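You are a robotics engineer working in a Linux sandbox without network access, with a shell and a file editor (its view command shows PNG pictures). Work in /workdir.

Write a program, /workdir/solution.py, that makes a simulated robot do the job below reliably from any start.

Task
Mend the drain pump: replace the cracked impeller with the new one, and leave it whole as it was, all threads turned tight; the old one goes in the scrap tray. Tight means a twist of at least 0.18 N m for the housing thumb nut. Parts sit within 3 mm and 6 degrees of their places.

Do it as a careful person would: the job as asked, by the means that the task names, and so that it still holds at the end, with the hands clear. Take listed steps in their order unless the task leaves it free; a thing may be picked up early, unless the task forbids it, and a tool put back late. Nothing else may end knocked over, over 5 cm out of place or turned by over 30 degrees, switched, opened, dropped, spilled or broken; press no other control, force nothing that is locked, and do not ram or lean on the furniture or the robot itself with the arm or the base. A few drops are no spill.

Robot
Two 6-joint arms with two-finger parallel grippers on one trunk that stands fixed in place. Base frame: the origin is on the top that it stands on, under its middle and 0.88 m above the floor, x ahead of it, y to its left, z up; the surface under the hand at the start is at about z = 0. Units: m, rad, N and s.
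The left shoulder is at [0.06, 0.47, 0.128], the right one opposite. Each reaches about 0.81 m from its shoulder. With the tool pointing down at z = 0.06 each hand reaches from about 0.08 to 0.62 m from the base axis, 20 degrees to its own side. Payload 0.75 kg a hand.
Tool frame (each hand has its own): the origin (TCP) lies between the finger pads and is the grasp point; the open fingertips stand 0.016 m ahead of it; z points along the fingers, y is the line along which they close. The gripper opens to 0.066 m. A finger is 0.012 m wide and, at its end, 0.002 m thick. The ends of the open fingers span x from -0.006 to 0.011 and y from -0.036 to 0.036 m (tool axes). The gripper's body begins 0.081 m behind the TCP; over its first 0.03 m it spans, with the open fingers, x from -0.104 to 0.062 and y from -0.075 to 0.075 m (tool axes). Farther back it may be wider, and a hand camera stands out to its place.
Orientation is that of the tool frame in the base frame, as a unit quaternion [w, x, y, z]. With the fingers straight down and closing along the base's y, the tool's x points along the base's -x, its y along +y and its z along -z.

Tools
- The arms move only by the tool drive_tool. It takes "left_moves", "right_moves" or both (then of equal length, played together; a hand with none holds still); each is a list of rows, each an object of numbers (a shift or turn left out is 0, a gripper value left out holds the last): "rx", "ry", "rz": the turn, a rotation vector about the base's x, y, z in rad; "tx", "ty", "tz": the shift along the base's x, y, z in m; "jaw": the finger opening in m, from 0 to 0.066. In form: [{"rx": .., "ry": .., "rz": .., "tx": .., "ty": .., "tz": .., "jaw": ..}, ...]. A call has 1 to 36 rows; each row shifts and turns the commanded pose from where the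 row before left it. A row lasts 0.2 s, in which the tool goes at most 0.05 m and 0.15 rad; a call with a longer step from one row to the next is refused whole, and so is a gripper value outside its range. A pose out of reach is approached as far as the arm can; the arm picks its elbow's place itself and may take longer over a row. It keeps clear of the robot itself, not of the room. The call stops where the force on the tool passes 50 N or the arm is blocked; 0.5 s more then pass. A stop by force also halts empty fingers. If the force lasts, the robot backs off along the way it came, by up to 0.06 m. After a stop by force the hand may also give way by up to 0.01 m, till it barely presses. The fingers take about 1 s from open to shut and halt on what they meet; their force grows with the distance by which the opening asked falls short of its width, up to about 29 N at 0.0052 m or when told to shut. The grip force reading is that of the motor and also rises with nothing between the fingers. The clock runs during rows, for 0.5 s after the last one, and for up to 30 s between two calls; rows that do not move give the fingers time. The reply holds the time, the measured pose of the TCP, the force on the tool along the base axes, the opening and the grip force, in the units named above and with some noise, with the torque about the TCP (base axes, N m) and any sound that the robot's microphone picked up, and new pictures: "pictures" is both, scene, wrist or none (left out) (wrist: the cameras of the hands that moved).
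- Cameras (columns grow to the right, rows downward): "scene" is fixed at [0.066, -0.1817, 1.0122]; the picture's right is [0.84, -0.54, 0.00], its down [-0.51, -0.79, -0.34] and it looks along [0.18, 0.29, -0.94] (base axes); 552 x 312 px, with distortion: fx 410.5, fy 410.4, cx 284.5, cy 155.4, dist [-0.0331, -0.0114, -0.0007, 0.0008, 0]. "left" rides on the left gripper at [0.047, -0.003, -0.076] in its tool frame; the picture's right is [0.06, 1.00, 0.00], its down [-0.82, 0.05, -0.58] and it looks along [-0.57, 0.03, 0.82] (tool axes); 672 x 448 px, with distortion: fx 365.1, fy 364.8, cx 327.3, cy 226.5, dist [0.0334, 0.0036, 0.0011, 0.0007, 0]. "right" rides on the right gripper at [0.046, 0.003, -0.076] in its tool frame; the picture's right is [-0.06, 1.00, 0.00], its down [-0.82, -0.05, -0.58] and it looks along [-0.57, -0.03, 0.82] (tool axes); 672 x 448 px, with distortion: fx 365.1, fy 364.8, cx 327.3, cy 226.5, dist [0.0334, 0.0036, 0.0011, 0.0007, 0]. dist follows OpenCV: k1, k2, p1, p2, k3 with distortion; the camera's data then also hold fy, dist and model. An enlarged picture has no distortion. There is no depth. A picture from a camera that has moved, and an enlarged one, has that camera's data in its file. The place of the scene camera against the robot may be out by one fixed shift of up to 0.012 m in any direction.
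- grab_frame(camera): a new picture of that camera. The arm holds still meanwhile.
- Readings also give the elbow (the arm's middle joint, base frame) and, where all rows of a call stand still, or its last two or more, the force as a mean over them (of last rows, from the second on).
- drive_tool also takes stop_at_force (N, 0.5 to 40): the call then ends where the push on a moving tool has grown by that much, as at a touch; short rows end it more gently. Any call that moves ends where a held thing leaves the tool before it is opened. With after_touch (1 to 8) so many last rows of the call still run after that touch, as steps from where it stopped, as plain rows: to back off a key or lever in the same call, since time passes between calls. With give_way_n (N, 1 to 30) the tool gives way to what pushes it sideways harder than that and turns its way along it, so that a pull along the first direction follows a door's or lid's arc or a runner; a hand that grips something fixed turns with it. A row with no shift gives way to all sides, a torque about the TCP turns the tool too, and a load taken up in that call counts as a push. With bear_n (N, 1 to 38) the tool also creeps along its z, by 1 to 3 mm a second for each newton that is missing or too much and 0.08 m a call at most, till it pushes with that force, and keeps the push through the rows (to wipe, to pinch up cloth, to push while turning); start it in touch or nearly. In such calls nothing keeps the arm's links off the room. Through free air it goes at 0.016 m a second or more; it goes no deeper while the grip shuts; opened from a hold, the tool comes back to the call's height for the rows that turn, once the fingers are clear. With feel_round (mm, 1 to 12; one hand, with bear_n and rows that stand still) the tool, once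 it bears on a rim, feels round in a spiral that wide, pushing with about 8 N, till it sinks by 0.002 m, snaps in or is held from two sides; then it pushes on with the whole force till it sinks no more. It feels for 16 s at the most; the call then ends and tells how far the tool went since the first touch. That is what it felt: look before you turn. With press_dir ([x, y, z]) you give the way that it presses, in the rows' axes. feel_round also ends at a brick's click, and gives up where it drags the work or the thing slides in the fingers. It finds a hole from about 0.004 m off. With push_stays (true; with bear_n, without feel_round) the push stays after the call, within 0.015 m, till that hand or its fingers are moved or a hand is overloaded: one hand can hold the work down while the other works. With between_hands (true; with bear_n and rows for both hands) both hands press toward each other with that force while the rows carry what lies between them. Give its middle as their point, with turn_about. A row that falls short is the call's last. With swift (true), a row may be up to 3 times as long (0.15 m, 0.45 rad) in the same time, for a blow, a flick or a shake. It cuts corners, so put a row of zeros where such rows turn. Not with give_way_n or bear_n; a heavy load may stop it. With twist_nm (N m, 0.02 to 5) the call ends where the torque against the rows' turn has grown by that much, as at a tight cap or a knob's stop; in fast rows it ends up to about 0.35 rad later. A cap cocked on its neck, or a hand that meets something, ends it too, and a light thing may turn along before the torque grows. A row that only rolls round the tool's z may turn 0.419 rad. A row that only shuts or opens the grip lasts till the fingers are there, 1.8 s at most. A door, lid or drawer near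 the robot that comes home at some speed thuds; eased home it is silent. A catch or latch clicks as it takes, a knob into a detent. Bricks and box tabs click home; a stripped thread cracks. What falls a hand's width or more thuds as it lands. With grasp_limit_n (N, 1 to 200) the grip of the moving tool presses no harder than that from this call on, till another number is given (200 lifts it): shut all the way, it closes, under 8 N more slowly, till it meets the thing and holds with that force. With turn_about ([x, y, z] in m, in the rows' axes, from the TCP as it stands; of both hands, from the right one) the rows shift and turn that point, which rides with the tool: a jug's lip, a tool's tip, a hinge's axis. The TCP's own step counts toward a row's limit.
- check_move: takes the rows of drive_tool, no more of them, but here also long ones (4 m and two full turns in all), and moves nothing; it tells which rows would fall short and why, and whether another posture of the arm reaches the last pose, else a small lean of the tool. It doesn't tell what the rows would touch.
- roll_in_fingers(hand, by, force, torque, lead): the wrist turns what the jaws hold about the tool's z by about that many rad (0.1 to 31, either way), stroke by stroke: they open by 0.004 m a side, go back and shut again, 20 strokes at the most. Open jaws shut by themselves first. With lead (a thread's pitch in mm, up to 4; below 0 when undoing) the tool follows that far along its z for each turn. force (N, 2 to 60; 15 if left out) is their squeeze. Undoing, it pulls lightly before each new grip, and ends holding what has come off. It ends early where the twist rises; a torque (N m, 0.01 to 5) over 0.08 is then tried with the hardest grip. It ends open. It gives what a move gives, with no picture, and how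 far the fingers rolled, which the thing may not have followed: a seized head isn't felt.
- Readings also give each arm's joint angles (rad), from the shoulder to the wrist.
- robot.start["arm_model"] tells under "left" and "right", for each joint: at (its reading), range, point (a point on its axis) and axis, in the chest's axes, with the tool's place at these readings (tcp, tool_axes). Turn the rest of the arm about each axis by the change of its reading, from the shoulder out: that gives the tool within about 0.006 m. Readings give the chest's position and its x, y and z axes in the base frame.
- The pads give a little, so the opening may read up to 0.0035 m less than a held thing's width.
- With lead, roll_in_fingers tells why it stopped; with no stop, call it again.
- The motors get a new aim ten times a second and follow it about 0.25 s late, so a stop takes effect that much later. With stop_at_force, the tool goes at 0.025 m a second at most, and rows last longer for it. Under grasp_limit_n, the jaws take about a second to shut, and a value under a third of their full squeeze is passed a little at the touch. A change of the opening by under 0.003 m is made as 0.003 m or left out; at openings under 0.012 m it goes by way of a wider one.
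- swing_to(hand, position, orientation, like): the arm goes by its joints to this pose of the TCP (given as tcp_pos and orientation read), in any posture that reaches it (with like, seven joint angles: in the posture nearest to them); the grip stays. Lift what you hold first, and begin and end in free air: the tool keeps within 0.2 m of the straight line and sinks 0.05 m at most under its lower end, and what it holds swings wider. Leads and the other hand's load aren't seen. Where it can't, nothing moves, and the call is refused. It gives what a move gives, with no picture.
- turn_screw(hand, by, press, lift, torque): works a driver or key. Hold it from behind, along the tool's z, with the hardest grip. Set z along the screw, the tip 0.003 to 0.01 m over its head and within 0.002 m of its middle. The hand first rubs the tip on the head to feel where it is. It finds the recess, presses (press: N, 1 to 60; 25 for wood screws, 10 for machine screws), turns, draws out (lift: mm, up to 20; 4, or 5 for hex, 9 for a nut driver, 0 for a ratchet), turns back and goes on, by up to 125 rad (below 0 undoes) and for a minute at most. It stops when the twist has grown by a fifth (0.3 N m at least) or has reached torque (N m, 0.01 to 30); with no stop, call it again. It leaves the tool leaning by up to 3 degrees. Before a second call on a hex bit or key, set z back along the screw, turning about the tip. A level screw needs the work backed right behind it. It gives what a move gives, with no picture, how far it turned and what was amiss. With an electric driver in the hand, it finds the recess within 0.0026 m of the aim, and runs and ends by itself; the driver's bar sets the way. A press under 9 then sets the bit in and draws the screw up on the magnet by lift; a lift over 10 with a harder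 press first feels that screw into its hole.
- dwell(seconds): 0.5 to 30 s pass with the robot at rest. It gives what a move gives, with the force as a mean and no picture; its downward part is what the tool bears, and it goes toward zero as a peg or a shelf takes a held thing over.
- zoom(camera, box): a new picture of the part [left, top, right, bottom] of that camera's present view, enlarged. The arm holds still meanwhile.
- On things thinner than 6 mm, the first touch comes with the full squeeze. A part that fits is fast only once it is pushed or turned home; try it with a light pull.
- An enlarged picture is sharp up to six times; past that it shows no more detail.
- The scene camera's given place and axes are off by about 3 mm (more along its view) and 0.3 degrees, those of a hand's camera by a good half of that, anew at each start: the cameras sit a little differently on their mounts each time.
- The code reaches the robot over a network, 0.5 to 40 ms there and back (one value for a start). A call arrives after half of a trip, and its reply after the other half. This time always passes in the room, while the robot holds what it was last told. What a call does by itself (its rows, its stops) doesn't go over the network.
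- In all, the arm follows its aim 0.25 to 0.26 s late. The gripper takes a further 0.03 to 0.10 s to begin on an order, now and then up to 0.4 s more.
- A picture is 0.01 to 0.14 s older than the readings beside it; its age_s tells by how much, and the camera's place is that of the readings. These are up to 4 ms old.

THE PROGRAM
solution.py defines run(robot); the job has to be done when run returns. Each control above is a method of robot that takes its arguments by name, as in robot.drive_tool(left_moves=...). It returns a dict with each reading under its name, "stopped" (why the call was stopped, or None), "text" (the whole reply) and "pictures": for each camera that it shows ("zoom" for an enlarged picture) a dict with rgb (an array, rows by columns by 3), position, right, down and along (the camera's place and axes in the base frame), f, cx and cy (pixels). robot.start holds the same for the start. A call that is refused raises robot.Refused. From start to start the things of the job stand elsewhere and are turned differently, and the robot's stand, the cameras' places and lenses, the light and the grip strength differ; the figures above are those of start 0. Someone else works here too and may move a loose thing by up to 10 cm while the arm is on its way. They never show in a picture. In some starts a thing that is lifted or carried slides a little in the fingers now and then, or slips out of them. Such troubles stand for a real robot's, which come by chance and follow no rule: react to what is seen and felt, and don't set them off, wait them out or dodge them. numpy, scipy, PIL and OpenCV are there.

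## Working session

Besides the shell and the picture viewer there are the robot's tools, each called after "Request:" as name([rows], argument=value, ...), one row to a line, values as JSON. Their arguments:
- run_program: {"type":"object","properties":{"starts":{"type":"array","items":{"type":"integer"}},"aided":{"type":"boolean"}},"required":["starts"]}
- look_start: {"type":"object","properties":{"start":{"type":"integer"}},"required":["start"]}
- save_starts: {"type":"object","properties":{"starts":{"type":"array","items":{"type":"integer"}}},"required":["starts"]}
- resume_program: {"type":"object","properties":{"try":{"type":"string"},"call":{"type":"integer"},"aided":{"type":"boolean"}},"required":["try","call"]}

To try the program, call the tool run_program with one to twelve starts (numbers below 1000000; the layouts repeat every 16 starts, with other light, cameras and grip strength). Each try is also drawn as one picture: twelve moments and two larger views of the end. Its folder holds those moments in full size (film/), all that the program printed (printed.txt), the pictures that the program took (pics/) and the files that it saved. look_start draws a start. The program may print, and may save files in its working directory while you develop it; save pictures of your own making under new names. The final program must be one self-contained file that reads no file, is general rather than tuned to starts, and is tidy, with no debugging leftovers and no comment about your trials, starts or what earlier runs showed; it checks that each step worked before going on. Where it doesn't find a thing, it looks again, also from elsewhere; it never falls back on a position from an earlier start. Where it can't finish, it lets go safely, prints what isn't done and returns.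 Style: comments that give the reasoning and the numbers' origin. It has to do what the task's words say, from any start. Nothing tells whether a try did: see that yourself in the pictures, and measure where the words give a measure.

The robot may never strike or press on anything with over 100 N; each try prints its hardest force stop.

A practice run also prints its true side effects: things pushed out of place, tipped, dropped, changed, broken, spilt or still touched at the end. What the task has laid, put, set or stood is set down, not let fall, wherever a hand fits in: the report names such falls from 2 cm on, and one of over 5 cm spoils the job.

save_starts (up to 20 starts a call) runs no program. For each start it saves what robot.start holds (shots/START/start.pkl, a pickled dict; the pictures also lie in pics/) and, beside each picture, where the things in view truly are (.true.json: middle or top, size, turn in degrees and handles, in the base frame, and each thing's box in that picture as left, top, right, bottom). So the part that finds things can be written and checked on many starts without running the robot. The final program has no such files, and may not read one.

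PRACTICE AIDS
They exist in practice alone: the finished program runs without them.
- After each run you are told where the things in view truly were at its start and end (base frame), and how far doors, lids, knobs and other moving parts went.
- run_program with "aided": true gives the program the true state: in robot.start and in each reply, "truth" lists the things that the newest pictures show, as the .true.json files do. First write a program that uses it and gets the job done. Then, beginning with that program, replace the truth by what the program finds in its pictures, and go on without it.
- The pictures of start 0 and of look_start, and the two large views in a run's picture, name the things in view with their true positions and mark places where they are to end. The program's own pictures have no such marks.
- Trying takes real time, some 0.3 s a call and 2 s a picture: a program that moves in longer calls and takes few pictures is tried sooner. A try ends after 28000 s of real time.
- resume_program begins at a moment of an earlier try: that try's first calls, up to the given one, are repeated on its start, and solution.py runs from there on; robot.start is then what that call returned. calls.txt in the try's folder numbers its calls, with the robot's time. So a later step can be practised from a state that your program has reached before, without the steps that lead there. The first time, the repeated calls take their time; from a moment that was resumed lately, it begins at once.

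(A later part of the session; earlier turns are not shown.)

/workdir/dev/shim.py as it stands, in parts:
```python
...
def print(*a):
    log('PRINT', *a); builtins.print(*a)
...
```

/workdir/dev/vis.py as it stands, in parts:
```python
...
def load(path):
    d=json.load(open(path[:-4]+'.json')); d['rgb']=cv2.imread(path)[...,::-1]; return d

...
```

```bash
cd /workdir && cat go.py build.py ed.py lg.sh drop.py; ls dev; ls | head -80; ls tries 2>/dev/null | tail -30
```

```text
# usage: go.py run_dir step [new_step [patch]] -> builds solution.py to resume at that checkpoint
import sys,re,subprocess
s=open('/workdir/dev/t_all.py').read()
if len(sys.argv)>1:
    run,step=sys.argv[1:3]
    n=re.findall(r'\[(\d+) \d+\] ## CHECKPOINT %s '%step,open(f'/workdir/runs/{run}/log.txt').read())[0]
    s=s.replace('STATE=None; FROM=0',f'STATE="/workdir/runs/{run}/state_{n}.pkl"; FROM={sys.argv[3] if len(sys.argv)>3 else step}'); print('call',n)
    if len(sys.argv)>4: s=s.replace('#PATCH',sys.argv[4])
open('/tmp/t_run.py','w').write(s); subprocess.run(['python3','/workdir/build.py','/tmp/t_run.py'])
import sys,glob
s='\n'.join(open(f).read() for f in sorted(glob.glob('/workdir/src/*.py'))).rstrip()+'\n'
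open('/workdir/dev/core.py','w').write(s)
if len(sys.argv)>1: s+=open('/workdir/dev/shim.py').read()+open(sys.argv[1]).read()
open('/workdir/solution.py','w').write(s)
compile(s,'solution.py','exec'); print(len(s.splitlines()),'lines')
def sub(f,a,b,n=1):
    p='/workdir/'+(f if '/' in f else 'src/'+f); s=open(p).read()
    assert s.count(a)>=1 and (n==0 or s.count(a)==n),(f,s.count(a),a[:80])
    open(p,'w').write(s.replace(a,b))
def block(f,start,end,new):
    p='/workdir/'+(f if '/' in f else 'src/'+f); s=open(p).read()
    assert s.count(start)==1,(f,s.count(start),start)
    i=s.index(start); j=s.index(end,i+1) if end else len(s)
    open(p,'w').write(s[:i]+new+s[j:])
#!/bin/bash
# lg.sh run from to [pattern]
awk -F'[][ ]' -v a=$2 -v b=$3 '$2>=a && $2<=b' /workdir/runs/$1/log.txt | grep -E "${4:-.}" | sed -e "s/ | dq.*//" -e "s/ [0-9.]*s$//" -e "s/  */ /g" -e "s/housing thumb //g" | cut -c1-${5:-170}
import sys,re,subprocess
run,step,seed=sys.argv[1:4]
n=re.findall(r'\[(\d+) \d+\] ## CHECKPOINT %s '%step,open(f'/workdir/runs/{run}/log.txt').read())[0]
open('/tmp/t_run.py','w').write(open('/workdir/dev/t_drop.py').read().replace('STATE=None; SEED=0',f'STATE="/workdir/runs/{run}/state_{n}.pkl"; SEED={seed}')); print('call',n)
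subprocess.run(['python3','/workdir/build.py','/tmp/t_run.py'])
__pycache__
arm.py
cand.py
core.py
drop.py
drops.pkl
fing.pkl
fing.py
fing2.py
fing3.py
fit0.py
idp.py
lay.py
lib.py
log.txt
nutfit.py
off.py
par.pkl
pf.py
rank.py
rank2.py
reach.py
resight.py
shim.py
t_all.py
t_drop.py
t_hand.py
t_survey.py
t_tq.py
top.py
trayfit.py
vis.py
build.py
dev
drop.py
ed.py
go.py
lg.sh
mont.py
pics
runs
shots
solution.py
src
src_025
src_027
src_032
src_035
src_036
start0
tab.py
```

```bash
cd /workdir && cat dev/t_all.py dev/shim.py dev/off.py dev/t_drop.py; ls runs | tail -30
```

```text
STATE=None; FROM=0
_Repair = Repair
_steps = Repair.steps
Repair.steps = lambda s: _steps(s)[FROM:]
def _before(s, step, part):
    checkpoint(s, f'{[(a, b) for a, b, _ in _steps(s)].index((step, part))} {step.__name__} {part.name}')
_wrap(Repair, 'attempt', before=_before)
_wrap(Repair, 'find', after=lambda s, r, pre, part, *a, **k: log('## found', part.name, showT(part.pose), truth(part.name[-7:])))
_run = run
def run(robot):
    global Repair
    job = begin(robot, _Repair, STATE)
    #PATCH
    Repair = lambda r: job
    try: _run(robot)
    except Exception: print(traceback.format_exc())

# ======== DEV SHIM ========
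import pickle, time, builtins, traceback, functools
np.set_printoptions(suppress=True, linewidth=220, precision=4)
_S = dict(n=0, t=0, truth={}, calls=0, robot=None)
def log(*a):
    with open('log.txt', 'a') as f: builtins.print(f"[{_S['calls']} {_S['t']:.0f}]", *a, file=f)
def print(*a):
    log('PRINT', *a); builtins.print(*a)
def show(x): return f'{(x[:3]*1000).round(1)} {np.degrees(x[3:]).round(1)}'
def showT(T): return f'{(T[:3,3]*1000).round(1)} yaw {heading(T[:3,0])/DEG:.1f} tilt {tilt(T)/DEG:.1f}'
class _Robot:
    def __init__(s, r): s.r = r; s.start = r.start; s.Refused = r.Refused; s.note(r.start)
    def note(s, r):
        _S['t'] = r.get('time', _S['t'])
        h = ' '.join(l for l in r['text'].splitlines() if l.startswith('heard'))
        if h: log('##', h)
        if r.get('stopped'): log('## STOPPED', r['stopped'])
        if r.get('truth'):
            _S['truth'] = [t for t in r['truth'] if any(k in t['name'] for k in ('impeller', 'nut', 'p housing', 'motor', 'scrap tray'))]
    def __getattr__(s, k):
        f = getattr(s.r, k)
        def g(**kw):
            r = f(**kw); _S['calls'] += 1; s.note(r); return r
        return g
_vi = View.__init__
def _view_init(s, p):
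    _vi(s, p); s.pic = p; s.truth = _S['truth']; _S['n'] += 1; s.n = _S['n']
View.__init__ = _view_init
def save_view(v, **extra):
    pic = dict(v.pic); pic['rgb'] = cv2.imencode('.png', np.ascontiguousarray(pic['rgb']))[1]
    pickle.dump(dict(pic=pic, T=v.T, mask=np.packbits(v.mask), truth=v.truth, **extra), open(f'v{v.n:03d}.pkl', 'wb'))
def overlay(v, model, T):
    im = np.clip((v.image / 16) ** 2 - 4, 0, 255).astype(np.uint8)[..., ::-1].copy()
    im[v.mask == 0] = im[v.mask == 0] * 0.7 + np.array([40, 0, 0])
    if T is not None:
        px, ac = v.across(*outline(model, T, v.T[:3, 3])); ok = v.usable(px)
        if ok.sum():
            off, st = v.nearest_edges(px[ok], ac[ok], 2)
            for p, o, g in zip(px[ok], off, st):
                cv2.circle(im, tuple((p * 16).astype(int).tolist()), 14, (0, 255, 0) if abs(o) < 1 and g > 0 else (0, 0, 255), -1, cv2.LINE_AA, 4)
    return im
_fit = fit
def fit(view, model, guesses, level=ANY_POSE):
    t = time.process_time(); sc, T = _fit(view, model, guesses, level)
    name = {id(NUT): 'nut', id(HOUSING): 'housing', id(IMPELLER): 'imp', id(TRAY): 'tray'}.get(id(model), 'pump')
    log(f'  fit v{view.n:03d} {name} {sc:.2f}', showT(T), {3: 'flat', 4: 'level', 6: ''}[(level == 0).sum()], f'{time.process_time()-t:.1f}s')
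    save_view(view, name=name, fitT=T, guesses=guesses, score=sc, fitted=[p.fitted for p in _S['job'].parts])
    cv2.imwrite(f'v{view.n:03d}.jpg', overlay(view, model, T))
    return sc, T
def _wrap(cls, name, after=None, before=None):
    f = getattr(cls, name, None)
    if f is None: return
    @functools.wraps(f)
    def g(s, *a, **k):
        pre = before(s, *a, **k) if before else None
        r = f(s, *a, **k)
        if after: after(s, r, pre, *a, **k)
        return r
    setattr(cls, name, g)
_wrap(Arm, 'go', before=lambda s, target, *a, **k: (s.off(target), s.q),
      after=lambda s, r, pre, target, joints=None, *a, **k: log('   go', s.name[0], joints or '', show(pre[0]), '->', show(s.off(target)), 'F', s.push, 'w', s.opening, '| dq', ((s.q-pre[1])*1e3).round(1), 'c-q', ((s.command-s.q)*1e3).round(1), 'leads', *(s.leads(s.q)*1e3).round(1), 'q', s.q.round(3), 'touch'*k.get('touching',0)))
_wrap(Arm, 'is_at', after=lambda s, *a: log('   err', s.name[0], show(s.error)))
_wrap(Arm, 'look', after=lambda s, v, *a, **k: save_view(v))
def truth(*keys): return [(t['name'], t['centre'], t['yaw'], t['tilt']) for t in _S['truth'] if any(k in t['name'] for k in keys)]
def checkpoint(job, tag):
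    for a in job.arms: a.robot = None
    pickle.dump((job.__dict__, _S['calls'], _S['n']), open(f'state_{_S["calls"]}.pkl', 'wb')) if False else None
    st = dict(calls=_S['calls'], n=_S['n'], busy=job.busy.name,
              job={k: v for k, v in job.__dict__.items() if isinstance(v, (float, int, np.ndarray))},
              parts={p.name: {k: v for k, v in p.__dict__.items() if k in ('pose', 'fitted', 'lost')} for p in job.parts + [job.pump, job.tray]},
              arms={a.name: {k: (v.name if k == 'held' and v else v) for k, v in a.__dict__.items() if k not in ('robot', 'lens')} for a in job.arms},
              lens={a.name: a.lens.pic for a in job.arms})
    pickle.dump(st, open(f'state_{_S["calls"]}.pkl', 'wb'))
    for a in job.arms: a.robot = _S['robot']
    log('## CHECKPOINT', tag)
def begin(robot, cls, state=None):
    _S['robot'] = robot = _Robot(robot)
    if state is None:
        _S['job'] = job = cls(robot); return job
    st = pickle.load(open(state, 'rb'))
    def init(s, robot, name):
        s.__dict__.update(st['arms'][name]); s.robot = robot; s.lens = View(st['lens'][name])
    Arm.__init__ = init
    _S['job'] = job = cls(robot); job.__dict__.update(st['job']); job.busy = getattr(job, st['busy'])
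    for p in job.parts + [job.pump, job.tray]:
        p.__dict__.update(st['parts'][p.name])
        for a in job.arms:
            if isinstance(a.held, str) and a.held == p.name: a.held = p
    _S.update(calls=st['calls'], n=st['n'])
    return job
_wrap(Repair, 'gap', after=lambda s, r, pre, arm, part: log('## gap', part.name, round(r/MM, 2), truth(part.name[-7:])))
for _n in ('plan', 'plan_turn'): _wrap(Repair, _n, after=lambda s, r, pre, part, *a: r and log('## plan', part.name, r[0].name, *[f'{(T[:3,3]*1000).round()} yaw {heading(-T[:,0])/DEG:.0f} lean {180-tilt(T)/DEG:.0f} |' for T in r[1:3]]))
_wrap(Repair, 'sight_held', after=lambda s, r, pre, arm: log('## hold', arm.held.name, showT(DOWN@arm.hold)))
_wrap(Arm, 'lower', after=lambda s, r, pre, target, *a, **k: log('## lower', r, show(s.off(target)), s.push))
_wrap(Repair, 'torque_stroke', before=lambda s, *a: _S.update(tw=[]), after=lambda s, r, pre, arm, part: log('## torque', round(r, 2), _S.pop('tw')))
_wrap(Arm, 'read', after=lambda s, *a: _S['tw'].append((s.twist, round(float((s.command[5] - s.q[5]) / DEG), 1))) if 'tw' in _S else None)
_wrap(Arm, 'grip', after=lambda s, r, pre, part: log('## grip', part.name, s.opening))
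import sys; sys.path.insert(0,'/workdir/dev')
exec(open('/workdir/dev/core.py').read())
import pickle,glob,time,re
_src=open('/workdir/dev/shim.py').read()
exec(_src[_src.index('def overlay'):_src.index('_fit = fit')]); exec(_src[_src.index('def show('):_src.index('class _Robot')])
np.set_printoptions(suppress=True,linewidth=200,precision=3)
def lv(run,n=None):
    f=run if n is None else glob.glob(f'/workdir/runs/{run}/v{n:03d}.pkl')[0]
    d=pickle.load(open(f,'rb')); p=dict(d['pic']); p['rgb']=cv2.imdecode(p['rgb'],-1)
    v=View(p); v.T=d['T']; v.mask=np.unpackbits(d['mask'])[:v.mask.size].reshape(v.mask.shape); v.d=d; v.rgb=p['rgb']; v.file=f
    return v
def views(pat,name,lo=0):
    for f in sorted(glob.glob(f'/workdir/runs/{pat}/v*.pkl')):
        d=pickle.load(open(f,'rb'))
        if d.get('name')==name and d['score']>lo: yield lv(f)
def tune(vs,make,x0,steps,rounds=2):
    x=list(x0); Ts=[v.d['fitT'] for v in vs]
    def ev(x):
        m=make(*x); r=[refine(v,m(v) if callable(m) else m,T,(4,3,2,2),ANY_POSE,T) for v,T in zip(vs,Ts)]; return np.mean([a for a,_ in r]),[T for _,T in r]
    best,Ts=ev(x); print('start',best)
    for _ in range(rounds):
        for i,s in enumerate(steps):
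            for d in (s,-s):
                while s:
                    y=list(x); y[i]=round(y[i]+d,3); sc,T=ev(y)
                    if sc<=best+1e-4: break
                    x,best,Ts=y,sc,T
        print(x,best)
    return x,Ts
STATE=None; SEED=0
def run(robot):
    Impeller.faces = [(0, 0)]
    job = begin(robot, Repair, STATE); rng = np.random.default_rng(SEED)
    for part in (job.new, job.housing, job.nuts[0], job.nuts[1], job.old):
        try:
            if part is job.new: job.find(part, part.pose[:3, 3])
            side = np.sign(part.pose[1, 3] - 0.02)
            spots = job.free_spots(part, job.pump.pose[:2, 3] + (0.1, 0.2 * side))
            arm = job.left if side > 0 else job.right
            opts = []
            for k in range(6 if part.model is IMPELLER else 12):
                yaw = heading(part.pose[:, 0]) + k * (60 if part.model is IMPELLER else 30) * DEG
                g = hand_at(apply(part.pose, part.tips * UP), yaw, 30 * DEG) @ shift(z=2 * MM)
                if part is job.housing: g = shift(z=0.008) @ g
                if part.model is NUT: g = shift(z=0.002) @ g
                if arm.reaches(g): opts.append((job.effort(arm, part, g) + rng.uniform(0, .5), g))
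            g = min(opts, key=lambda e: e[0])[1]
            hs = [hand_at(T[:3, 3] + (0, 0, 0.08 if part is job.housing else 0.05), y * DEG, (-92 if part is job.housing else -82) * DEG) for T in spots for y in range(0, 360, 20)]
            h = min((h for h in hs if arm.reaches(h)), key=lambda h: job.effort(arm, part, h))
            job.pick_up(part, (arm, g, h))
            job.travel(arm, h); arm.release(); arm.go(arm.pose @ shift(z=-0.04)); part.lost = True
        except Exception: print(traceback.format_exc()); job.let_go()
    for arm, view in job.look_round(np.array([0.3, -0.3])): log('## wide', view.n, truth('imp', 'nut', 'p housing'))
    checkpoint(job, '5 dropped')
025_start22
025_start27
025_start28
025_start29
025_start30
025_start31
026_start21
026_start28
027_start48
027_start49
027_start50
027_start52
027_start53
027_start55
027_start56
027_start57
027_start58
027_start60
027_start62
027_start63
028_start56
029_start49
030_start60
031_start53
032_start49
033_start49
034_start60
035_start60
036_start60
037_start53
```

```bash
cd /workdir && ./lg.sh 037_start53 789 1000 "go|Setback|CHECK|plan|grip|release|stop" 200 | head -120
```

```text
[789 1235] go l [-1.8 9. 28.6] [0. 0. 0.] -> [ 1. 1. -1.6] [-0. 0.3 0. ] F -3.7 w 0.0235
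[789 1235] ## CHECKPOINT 6 put_on housing
[791 1238] go l [ 0. 0. 37.1] [0. 0. 0.] -> [ 0. -0.3 -1.2] [0.2 0. 0. ] F -4.0 w 0.0235
[793 1242] go l [20.9 63. 81.3] [11.9 15.6 80.6] -> [-0.9 0.4 2.2] [-0.1 -0.5 0. ] F -5.7 w 0.0658
[800 1264] go l [ 74.6 14.3 -74. ] [-0.1 -0.5 0. ] -> [-0.8 0.2 -0.3] [ 0.4 -0.1 -0.1] F 2.8 w 0.0658
[803 1268] go l [-76.3 106.3 75.9] [ 0.4 -0.1 -0.1] -> [-0.9 1.4 0. ] [0.2 0.1 0.1] F 4.1 w 0.0658
[806 1271] go l [ 9.1 131.4 0. ] [0.2 0.1 0.1] -> [-2.6 -0.5 -0.5] [-0.2 0.1 0. ] F 2.9 w 0.0658
[807 1271] ## plan housing left [440. 131. 30.] yaw 47 lean 35 | [435. 302. 91.] yaw -22 lean 52 |
[809 1275] go l [ 150.2 -182.5 -83. ] [-14.7 32.9 46.1] -> [-1.7 -1. 2.8] [-0.4 0.4 -0.1] F 0.3 w 0.0488
[811 1278] go l [ -1.7 -1. -128.3] [-0.4 0.4 -0.1] -> [ 1.9 -1.7 1.1] [-0. -0.1 -0.1] F 3.1 w 0.0488
[814 1281] go l [ -6.5 -8.6 -11.8] [-0. -0.1 -0.1] -> [ 0.7 -2. 2.3] [-0.2 0. -0.1] F 1.3 w 0.0488
[818 1284] go l [ -8.8 -12.3 -19.6] [-0.2 0. -0.1] -> [ 0.2 -1.2 0.6] [-0.3 -0.2 -0. ] F 2.6 w 0.0488
[821 1286] go l [3, 4, 5] [-0.3 -1.3 0.6] [-0.3 -0.2 -0. ] -> [-0. -0.2 0.8] [ 0.3 -0.4 -0.2] F -0.4 w 0.0488
[823 1288] ## grip housing 0.0302
[824 1290] go l [0. 0. 6.] [0. 0. 0.] -> [ 1.2 -0.9 1.2] [-0.4 -0.2 0.2] F -4.7 w 0.0302
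[825 1291] go l [ 1.2 -0.9 7.2] [-0.4 -0.2 0.2] -> [ 1.1 -0.6 0.4] [-0.2 -0.1 0.1] F -3.4 w 0.0302
[826 1292] go l [ 1.1 -0.6 6.4] [-0.2 -0.1 0.1] -> [ 1.6 -1. 0.4] [-0.1 -0. 0.1] F -3.8 w 0.0302
[827 1293] go l [ 1.6 -1. 6.4] [-0.1 -0. 0.1] -> [ 1.5 -0.5 1.3] [-0.2 -0.2 -0.1] F -4.5 w 0.0302
[829 1296] go l [ 0. 0. 50.] [0. 0. 0.] -> [ 1. -0.9 0.1] [-0.3 -0.3 -0. ] F -4.5 w 0.0302
[831 1298] go l [ 0. 0. 94.] [0. 0. 0.] -> [-1. 0.4 11.3] [-0.5 -1. 0.2] F -4.1 w 0.0302
[833 1304] go l [ 8.3 218.2 -63.6] [ 19.2 -90.5 -56. ] -> [ 1.1 0. -5.2] [ 0.3 -0.1 -0.3] F 1.7 w 0.0302
[835 1307] go l [ 1.1 0. -88.3] [ 0.3 -0.1 -0.3] -> [ -0.7 -1.7 -21.9] [ 1.7 -0.8 1.9] F 0.4 w 0.0302
[836 1308] go l [-0.7 -1.7 -3. ] [ 1.7 -0.8 1.9] -> [ 0.6 0.3 -3.1] [ 1.9 -0.9 2.3] F 0.0 w 0.0302
[837 1309] go l [ 0.6 0.3 -5. ] [ 1.9 -0.9 2.3] -> [-2.9 -3.5 -5.7] [ 1.9 -0.2 1.8] F 0.3 w 0.0302
[838 1311] go l [-2.9 -3.5 -7. ] [ 1.9 -0.2 1.8] -> [-1.5 -3.6 -5.8] [ 2. -0.6 1.6] F -0.1 w 0.0302
[839 1313] go l [-1.5 -3.6 -9. ] [ 2. -0.6 1.6] -> [-1.8 -3.9 -6.5] [ 1.8 -0.7 1.5] F -0.1 w 0.0302
[840 1314] go l [-1.8 -3.9 -3. ] [ 1.8 -0.7 1.5] -> [-1.9 -2.5 -3.3] [ 2.1 -0.5 2.8] F 0.2 w 0.0302
[842 1320] go l [-1.9 -2.5 -5. ] [ 2.1 -0.5 2.8] -> [-55.4 35.4 -87.2] [ 119.2 -50. -100.3] F -3.2 w 0.0302
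[844 1330] go l [-55.4 35.4 -7. ] [ 119.2 -50. -100.3] -> [-69.8 -43.5 -67.3] [-85. 31.7 74.3] F -5.3 w 0.0302
[846 1334] go l [-69.8 -43.5 -9. ] [-85. 31.7 74.3] -> [-65.6 -14.3 -53. ] [-132. 53.6 80.4] F -1.5 w 0.0302
[848 1341] go l [-65.6 -14.3 -11. ] [-132. 53.6 80.4] -> [-64.4 -26.3 -25.6] [-112.1 52.1 71.5] F -3.0 w 0.0302
[852 1347] go l [-45.7 17. 11.2] [0. 0. 0.] -> [-45.6 16.3 18.8] [-25.3 12.4 5.3] F 2.9 w 0.0422
[854 1350] go l [-137.6 8.9 60.3] [ 86.1 27.4 -85.1] -> [-164.8 18.9 73.5] [ 79.3 40. -70.6] F 0.4 w 0.066
[862 1361] go l [-174.8 -111.1 73.5] [ 79.3 40. -70.6] -> [-195.3 -66.4 119.7] [ 65.2 26.4 -76.7] F -1.9 w 0.066
[870 1372] go l [ 0. 0. 37.2] [0. 0. 0.] -> [-39.7 -6.2 125.5] [-18.2 -18.7 -25.7] F -0.7 w 0.066
[871 1374] ## STOPPED stopped in row 7 (left hand): the force on the tool passed its limit at 58 N (the readings are from after the stop); the commanded pose is now the measured one
[872 1374] PRINT Setback: a stop (stopped in row 7 (left hand): the force on the tool passed its limit at 58 N (the readings are from after the stop); the commanded pose is now the measured one).
[876 1379] go l [ 0. 0. 50.] [0. 0. 0.] -> [ 2.9 -0.4 -0.4] [0.7 0.3 0.6] F -5.3 w 0.066
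[879 1392] go l [ 0. 0. 111.8] [0. 0. 0.] -> [ 3.8 -0.5 -1.3] [-0.2 -0.4 1.6] F -2.7 w 0.066
[881 1398] go l [-237.1 62. 81.2] [ 29.6 49. -107.7] -> [ 0.5 -2.5 -0.2] [0.3 1.3 1.2] F 2.9 w 0.066
[887 1415] go l [ -17. -114.1 -76.4] [0.3 1.3 1.2] -> [ 3.4 -3.3 3.3] [0.1 0.1 0.9] F -1.4 w 0.066
[890 1418] go l [ 10.9 -21.7 79.5] [0.1 0.1 0.9] -> [ 3.9 -4. 5.1] [-0.2 -0.2 1.2] F -5.2 w 0.066
[893 1421] go l [ 13.9 126. 5.1] [-0.2 -0.2 1.2] -> [ 2.8 -5.2 4.4] [-0. -0.3 0.8] F 2.9 w 0.066
[894 1421] ## plan housing left [269. 209. 17.] yaw -172 lean 35 | [443. 338. 88.] yaw -2 lean 52 |
[896 1428] go l [ -53.7 -129.7 -78.1] [ 51.1 3.4 -163.4] -> [ 5.9 -7.7 1.2] [ 0.5 -1. -0.4] F 1.5 w 0.049
[898 1432] go l [ 5.9 -7.7 -142.5] [ 0.5 -1. -0.4] -> [ 3.2 -4.2 5.7] [-0.6 -0.2 0.2] F 2.5 w 0.049
[902 1435] go l [ 8.4 -8.2 -5.3] [-0.6 -0.2 0.2] -> [ 2.7 -3.4 3.2] [-0.3 -0.2 -0.1] F 1.0 w 0.049
[905 1438] go l [ 2.4 -3.3 3.6] [-0.3 -0.2 -0.1] -> [ 2. -3.3 3.7] [-0.1 -0. -0.2] F -4.0 w 0.049
[908 1440] go l [1, 3, 4, 5] [ 2.2 -3.1 3.5] [-0.1 -0. -0.2] -> [ 0.1 -0.9 0.7] [ 1. 0.7 -0.5] F -2.0 w 0.049
[912 1443] go l [ 14.1 1. -19.8] [ 1. 0.7 -0.5] -> [-1.1 -1. 1.2] [ 0.2 0.2 -0.2] F 1.9 w 0.049
[915 1446] go l [3, 4, 5] [-1.1 -0.5 1.1] [ 0.2 0.2 -0.2] -> [0.1 0. 2.1] [ 0.4 -0.2 -0.4] F -0.7 w 0.049
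[918 1448] go l [1, 3, 4, 5] [3.9 0.4 4.3] [ 0.4 -0.2 -0.4] -> [0.6 1. 0.9] [0.4 1. 0.1] F -2.5 w 0.049
[921 1451] go l [3, 4, 5] [-3.5 0.7 -1.2] [0.4 1. 0.1] -> [-1.6 -0.1 0.2] [ 0.6 0.3 -0.6] F 0.9 w 0.049
[924 1454] go l [3, 4, 5] [-1.3 -0.4 0.1] [ 0.6 0.3 -0.6] -> [-0.3 1.1 1.2] [ 0.8 -0.2 -0.3] F 0.0 w 0.049
[927 1456] go l [3.7 1.5 3.4] [ 0.8 -0.2 -0.3] -> [-1. -0.6 0.9] [-0. -0. -0.3] F -4.6 w 0.049
[931 1460] go l [-4.7 -0.7 -0.9] [-0. -0. -0.3] -> [ 2.1 -4.5 2.6] [-0.5 -0.3 -0.2] F -0.5 w 0.049
[934 1462] go l [ 1.8 -4.7 2.3] [-0.5 -0.3 -0.2] -> [0.6 0.2 0.3] [-0. -0.2 -0. ] F 1.2 w 0.049
[936 1464] ## grip housing 0.031
[937 1465] go l [0. 0. 6.] [0. 0. 0.] -> [ 0.3 -0.3 1.2] [-0.4 -0.1 -0.1] F -5.0 w 0.031
[938 1467] go l [ 0.3 -0.3 7.2] [-0.4 -0.1 -0.1] -> [ 0.7 -0.9 1. ] [-0.3 -0.2 -0.1] F -5.2 w 0.031
[939 1468] go l [ 0.7 -0.9 7. ] [-0.3 -0.2 -0.1] -> [ 0.4 -0.2 0.5] [-0.4 -0.3 -0.1] F -4.8 w 0.031
[940 1469] go l [ 0.4 -0.2 6.5] [-0.4 -0.3 -0.1] -> [ 1. -2.4 1.6] [-0.5 -0.4 -0.2] F -4.8 w 0.031
[942 1472] go l [ 0. 0. 50.] [0. 0. 0.] -> [ 2. -1.6 0.1] [-0. -0.4 0.1] F -4.5 w 0.031
[944 1475] go l [ 0. 0. 101.8] [0. 0. 0.] -> [ 2.6 -3.5 0.3] [-0.2 -0.7 0.2] F -4.8 w 0.031
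[946 1482] go l [105.7 119.9 -72.7] [-117.8 -7.7 126.9] -> [-6.4 -6.3 -3.4] [-0.8 0.9 -0.2] F -2.3 w 0.031
[948 1485] go l [ -6.4 -6.3 -89. ] [-0.8 0.9 -0.2] -> [-7.1 -3.4 -0.4] [-0.6 1.7 -0.1] F 2.0 w 0.031
[949 1487] go l [-7.1 -3.4 -3. ] [-0.6 1.7 -0.1] -> [-8.4 -2.6 -3.5] [ 0.1 2.4 -0.3] F -1.5 w 0.031
[950 1488] go l [-8.4 -2.6 -5. ] [ 0.1 2.4 -0.3] -> [-10.6 -0.8 -7.2] [ 0.4 2.6 -0. ] F -0.2 w 0.031
[951 1491] go l [-10.6 -0.8 -7. ] [ 0.4 2.6 -0. ] -> [-8. -2.8 -4.3] [ 0.1 2.2 -0.3] F -0.7 w 0.031
[952 1492] go l [-8. -2.8 -3. ] [ 0.1 2.2 -0.3] -> [-11.3 -1.6 -6.5] [ 0.4 2.5 -0.6] F -3.5 w 0.031
[953 1494] go l [-11.3 -1.6 -5. ] [ 0.4 2.5 -0.6] -> [-7.7 -4.1 -1.7] [-0.3 1.9 -0.4] F -1.9 w 0.031
[954 1496] go l [-7.7 -4.1 -3. ] [-0.3 1.9 -0.4] -> [-6.9 -3. -2.4] [-0.1 1.6 -0.1] F -3.7 w 0.031
[955 1498] go l [-6.9 -3. -5. ] [-0.1 1.6 -0.1] -> [-8.2 -3.6 -1.7] [-0. 2. -0.5] F 2.2 w 0.031
[956 1500] go l [-8.2 -3.6 -3. ] [-0. 2. -0.5] -> [-7.9 -3.2 -2.9] [ 0. 1.9 -0. ] F -2.5 w 0.031
[957 1502] go l [-7.9 -3.2 -5. ] [ 0. 1.9 -0. ] -> [-8.8 -3.7 -3.2] [-0.1 2.1 -0.2] F 2.1 w 0.031
[958 1504] go l [-8.8 -3.7 -3. ] [-0.1 2.1 -0.2] -> [-7.4 -4.2 -2.2] [-0.3 1.6 -0.3] F -2.2 w 0.031
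[959 1506] go l [-7.4 -4.2 -3. ] [-0.3 1.6 -0.3] -> [-7.9 -3.9 -3.2] [ 0.1 2. -0.4] F -0.8 w 0.031
[960 1508] go l [-7.9 -3.9 -5. ] [ 0.1 2. -0.4] -> [-8.4 -3.3 -3. ] [-0.2 2. -0.1] F -0.5 w 0.031
[961 1509] go l [-8.4 -3.3 -3. ] [-0.2 2. -0.1] -> [-9. -3.6 -3.5] [ 0.2 2.2 -0.7] F -1.7 w 0.031
[962 1511] go l [-9. -3.6 -5. ] [ 0.2 2.2 -0.7] -> [-8.5 -3.5 -4.5] [ 0.1 2.2 -0.4] F -0.5 w 0.031
[963 1513] go l [-8.5 -3.5 -7. ] [ 0.1 2.2 -0.4] -> [-9. -3.5 -3.2] [ 0. 2.1 -0.6] F -0.2 w 0.031
[964 1515] go l [-9. -3.5 -3. ] [ 0. 2.1 -0.6] -> [-8.6 -2.6 -2.8] [ 0. 2.1 -0.3] F -3.0 w 0.031
[965 1517] go l [-8.6 -2.6 -5. ] [ 0. 2.1 -0.3] -> [-7.9 -2.2 -4.6] [ 0.1 2.2 -0.3] F -1.5 w 0.031
[966 1519] go l [-7.9 -2.2 -7. ] [ 0.1 2.2 -0.3] -> [-8.2 -2.9 -1.7] [-0.3 2. -0.1] F 1.8 w 0.031
[967 1521] go l [-8.2 -2.9 -3. ] [-0.3 2. -0.1] -> [-8.9 -1.6 -2.8] [0.1 2.4 0. ] F -2.7 w 0.031
[968 1522] go l [-8.9 -1.6 -5. ] [0.1 2.4 0. ] -> [-10.3 -1.3 -6.6] [ 0.4 2.8 -0.2] F -0.1 w 0.031
[969 1524] go l [-10.3 -1.3 -7. ] [ 0.4 2.8 -0.2] -> [-9.3 -2.7 -4.6] [ 0.2 2.7 -0.1] F 1.7 w 0.031
[970 1526] go l [-9.3 -2.7 -3. ] [ 0.2 2.7 -0.1] -> [-12.7 -0.3 -6.5] [ 0.5 2.9 -0.2] F -2.5 w 0.031
[971 1529] go l [-12.7 -0.3 -5. ] [ 0.5 2.9 -0.2] -> [-9. -3. -1.4] [-0. 2. -0.2] F -3.0 w 0.031
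[972 1531] go l [-9. -3. -3.] [-0. 2. -0.2] -> [-9.1 -2.5 -2.9] [ 0.2 2.4 -0.2] F -1.3 w 0.031
[973 1532] go l [-9.1 -2.5 -5. ] [ 0.2 2.4 -0.2] -> [-10. -2.1 -6.1] [ 0.3 2.8 -0.3] F -1.1 w 0.031
[974 1534] go l [-10. -2.1 -7. ] [ 0.3 2.8 -0.3] -> [-9.3 -2.5 -3.8] [ 0.1 2.4 -0.3] F 0.0 w 0.031
[975 1536] go l [-9.3 -2.5 -3. ] [ 0.1 2.4 -0.3] -> [-9.5 -2.9 -3.5] [-0.1 2.2 -0.4] F -2.3 w 0.031
[976 1538] go l [-9.5 -2.9 -5. ] [-0.1 2.2 -0.4] -> [-8.9 -2.1 -4.1] [0.3 2.5 0.1] F -2.7 w 0.031
[977 1540] go l [-8.9 -2.1 -7. ] [0.3 2.5 0.1] -> [-8.9 -3.2 -3. ] [-0.2 2.2 -0.3] F 0.4 w 0.031
[978 1542] go l [-8.9 -3.2 -3. ] [-0.2 2.2 -0.3] -> [-8.3 -2.7 -2. ] [-0.2 2. -0.1] F -2.5 w 0.031
[979 1543] go l [-8.3 -2.7 -3. ] [-0.2 2. -0.1] -> [-9.2 -3.2 -3.4] [-0.2 2.4 -0.4] F -2.3 w 0.031
[980 1545] go l [-9.2 -3.2 -5. ] [-0.2 2.4 -0.4] -> [-9.8 -1.9 -4.6] [ 0.2 2.8 -0.2] F -1.3 w 0.031
[981 1547] go l [-9.8 -1.9 -7. ] [ 0.2 2.8 -0.2] -> [-9.3 -2.9 -2.6] [ 0.1 2.2 -0.4] F -0.1 w 0.031
[982 1549] go l [-9.3 -2.9 -3. ] [ 0.1 2.2 -0.4] -> [-10.1 -2.1 -3.5] [ 0.2 2.5 -0.2] F -1.3 w 0.031
[983 1551] go l [-10.1 -2.1 -5. ] [ 0.2 2.5 -0.2] -> [-10. -2. -4.7] [0.1 2.7 0. ] F -0.3 w 0.031
[984 1553] go l [-10. -2. -7.] [0.1 2.7 0. ] -> [-10.8 -2.2 -3.7] [ 0.3 2.8 -0.1] F 0.4 w 0.031
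[985 1555] go l [-10.8 -2.2 -3. ] [ 0.3 2.8 -0.1] -> [-10.2 -2.4 -2. ] [ 0.2 2.7 -0.1] F -3.6 w 0.031
[986 1557] go l [-10.2 -2.4 -3. ] [ 0.2 2.7 -0.1] -> [-9.8 -2.1 -2.8] [ 0.2 2.4 -0.4] F -3.6 w 0.031
[987 1558] go l [-9.8 -2.1 -5. ] [ 0.2 2.4 -0.4] -> [-11.1 -2.4 -6. ] [ 0.2 3. -0.4] F -0.1 w 0.031
[988 1561] go l [-11.1 -2.4 -7. ] [ 0.2 3. -0.4] -> [-11.2 -2.1 -6.1] [ 0.4 3.2 -0.5] F 0.6 w 0.031
[992 1566] go l [-42.3 1.1 26.7] [0. 0. 0.] -> [-7.2 -3.6 -4. ] [ 0.1 2.3 -0.4] F -1.8 w 0.043
[994 1568] go l [ 0. 0. 50.] [0. 0. 0.] -> [-5.4 -0.1 -7.1] [ 0.5 2. -0.1] F -5.0 w 0.043
[996 1571] go l [ 0. 0. 24.9] [0. 0. 0.] -> [-3.4 -0.9 -6.7] [0.6 1.5 0.1] F -4.1 w 0.043
[998 1576] go l [-128. -16.4 75.8] [ 1.7 63.6 0.3] -> [ 3.4 -1.2 -2. ] [ 1.2 -0.1 2. ] F -3.0 w 0.066
```

```bash
cd /workdir && awk -F'[][ ]' '$2>=829 && $2<=848' runs/037_start53/log.txt | grep " go " | sed -e 's/.*\(q \[[^]]*\]\).*/\1/' ; python3 - <<'E'
import pickle,numpy as np,glob
s=pickle.load(open(glob.glob('/workdir/shots/*/start.pkl')[0],'rb'))
m=s['arm_model']['left']
for k,v in m.items(): print(k,v)
E
cat dev/cand.py | head -40; sed -n 835,850p runs/037_start53/calls.txt | cut -c1-250; ls runs/037_start53 | grep -v '^v' | head -20
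```

```text
q [0.512 0.639 1.167 0.59  1.508 1.252]
q [0.512 0.621 0.923 0.599 1.744 1.407]
q [ 0.451 -0.282  2.238 -0.225  0.275  0.255]
q [ 0.403 -0.155  2.368  1.108  0.027 -1.1  ]
q [ 0.407 -0.156  2.368  1.121  0.032 -1.112]
q [ 0.396 -0.155  2.371  1.608  0.028 -1.604]
q [ 0.395 -0.155  2.372  1.451  0.029 -1.442]
q [ 0.397 -0.148  2.374  1.684  0.025 -1.676]
q [ 0.388 -0.147  2.375  1.753  0.053 -1.762]
q [ 0.415 -0.146  2.392  3.203  0.026 -0.338]
q [ 0.391 -0.289  2.181 -0.045  0.379 -2.01 ]
q [ 0.389 -0.325  2.39  -2.87   0.142  0.005]
q [ 0.393 -0.379  2.333 -2.269  0.012 -0.225]
at [0.85277, -0.05096, 0.00017, 1.38684, 0.0, 1.82649, 0.8498]
range [[-3.05433, 3.05433], [-1.81514, 1.22173], [0.0, 0.0], [0.03491, 3.10669], [-3.05433, 3.05433], [-1.8326, 2.19911], [-3.05433, 3.05433]]
point [[0.06, 0.47, -0.048], [0.06, 0.47, 0.0], [0.06, 0.47, 0.0], [0.0891, 0.4367, 0.3027], [0.2171, 0.2902, 0.3492], [0.281, 0.217, 0.3725], [0.2796, 0.2186, 0.2677]]
axis [[0.0, 0.0, -1.0], [0.7531, 0.6579, 0.0], [0.0, 0.0, 0.0], [0.7531, 0.6579, 0.0], [-0.6398, 0.7325, -0.2326], [0.7531, 0.6579, 0.0], [0.0138, -0.0158, 0.9998]]
slides [False, False, False, False, False, False, False]
tcp [0.2784, 0.2201, 0.1728]
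tool_axes [[-0.9999, 0.0021, 0.013], [0.0023, 0.9999, 0.0157], [-0.013, 0.0158, -0.9998]]
exec(open('/workdir/dev/off.py').read())
def bench(run,n):
    st=pickle.load(open(f'/workdir/runs/{run}/state_{n}.pkl','rb'))
    Arm.__init__=lambda s,r,name: s.__dict__.update(st['arms'][name])
    job=Repair(None); job.__dict__.update(st['job'])
    for p in job.parts+[job.pump,job.tray]: p.__dict__.update(st['parts'][p.name])
    return job
class Eye:
    def __init__(s,v): s.v=v
    def look(s,*a): return s.v
_f=fit; LAST=[]
def fit(*a):
    r=_f(*a); LAST.append(r); return r
835 1306.9 s dwell
836 1307.7 s drive_tool
837 1309.2 s drive_tool
838 1311.0 s drive_tool
839 1313.0 s drive_tool
840 1313.8 s drive_tool
841 1318.6 s drive_tool
842 1320.1 s drive_tool
843 1327.9 s drive_tool
844 1330.4 s drive_tool
845 1332.7 s drive_tool
846 1333.7 s drive_tool
847 1336.4 s drive_tool
848 1340.8 s drive_tool
849 1343.5 s drive_tool
850 1344.7 s drive_tool
calls.txt
film
film.png
log.txt
pics
printed.txt
solution.py
state_693.pkl
state_789.pkl
```

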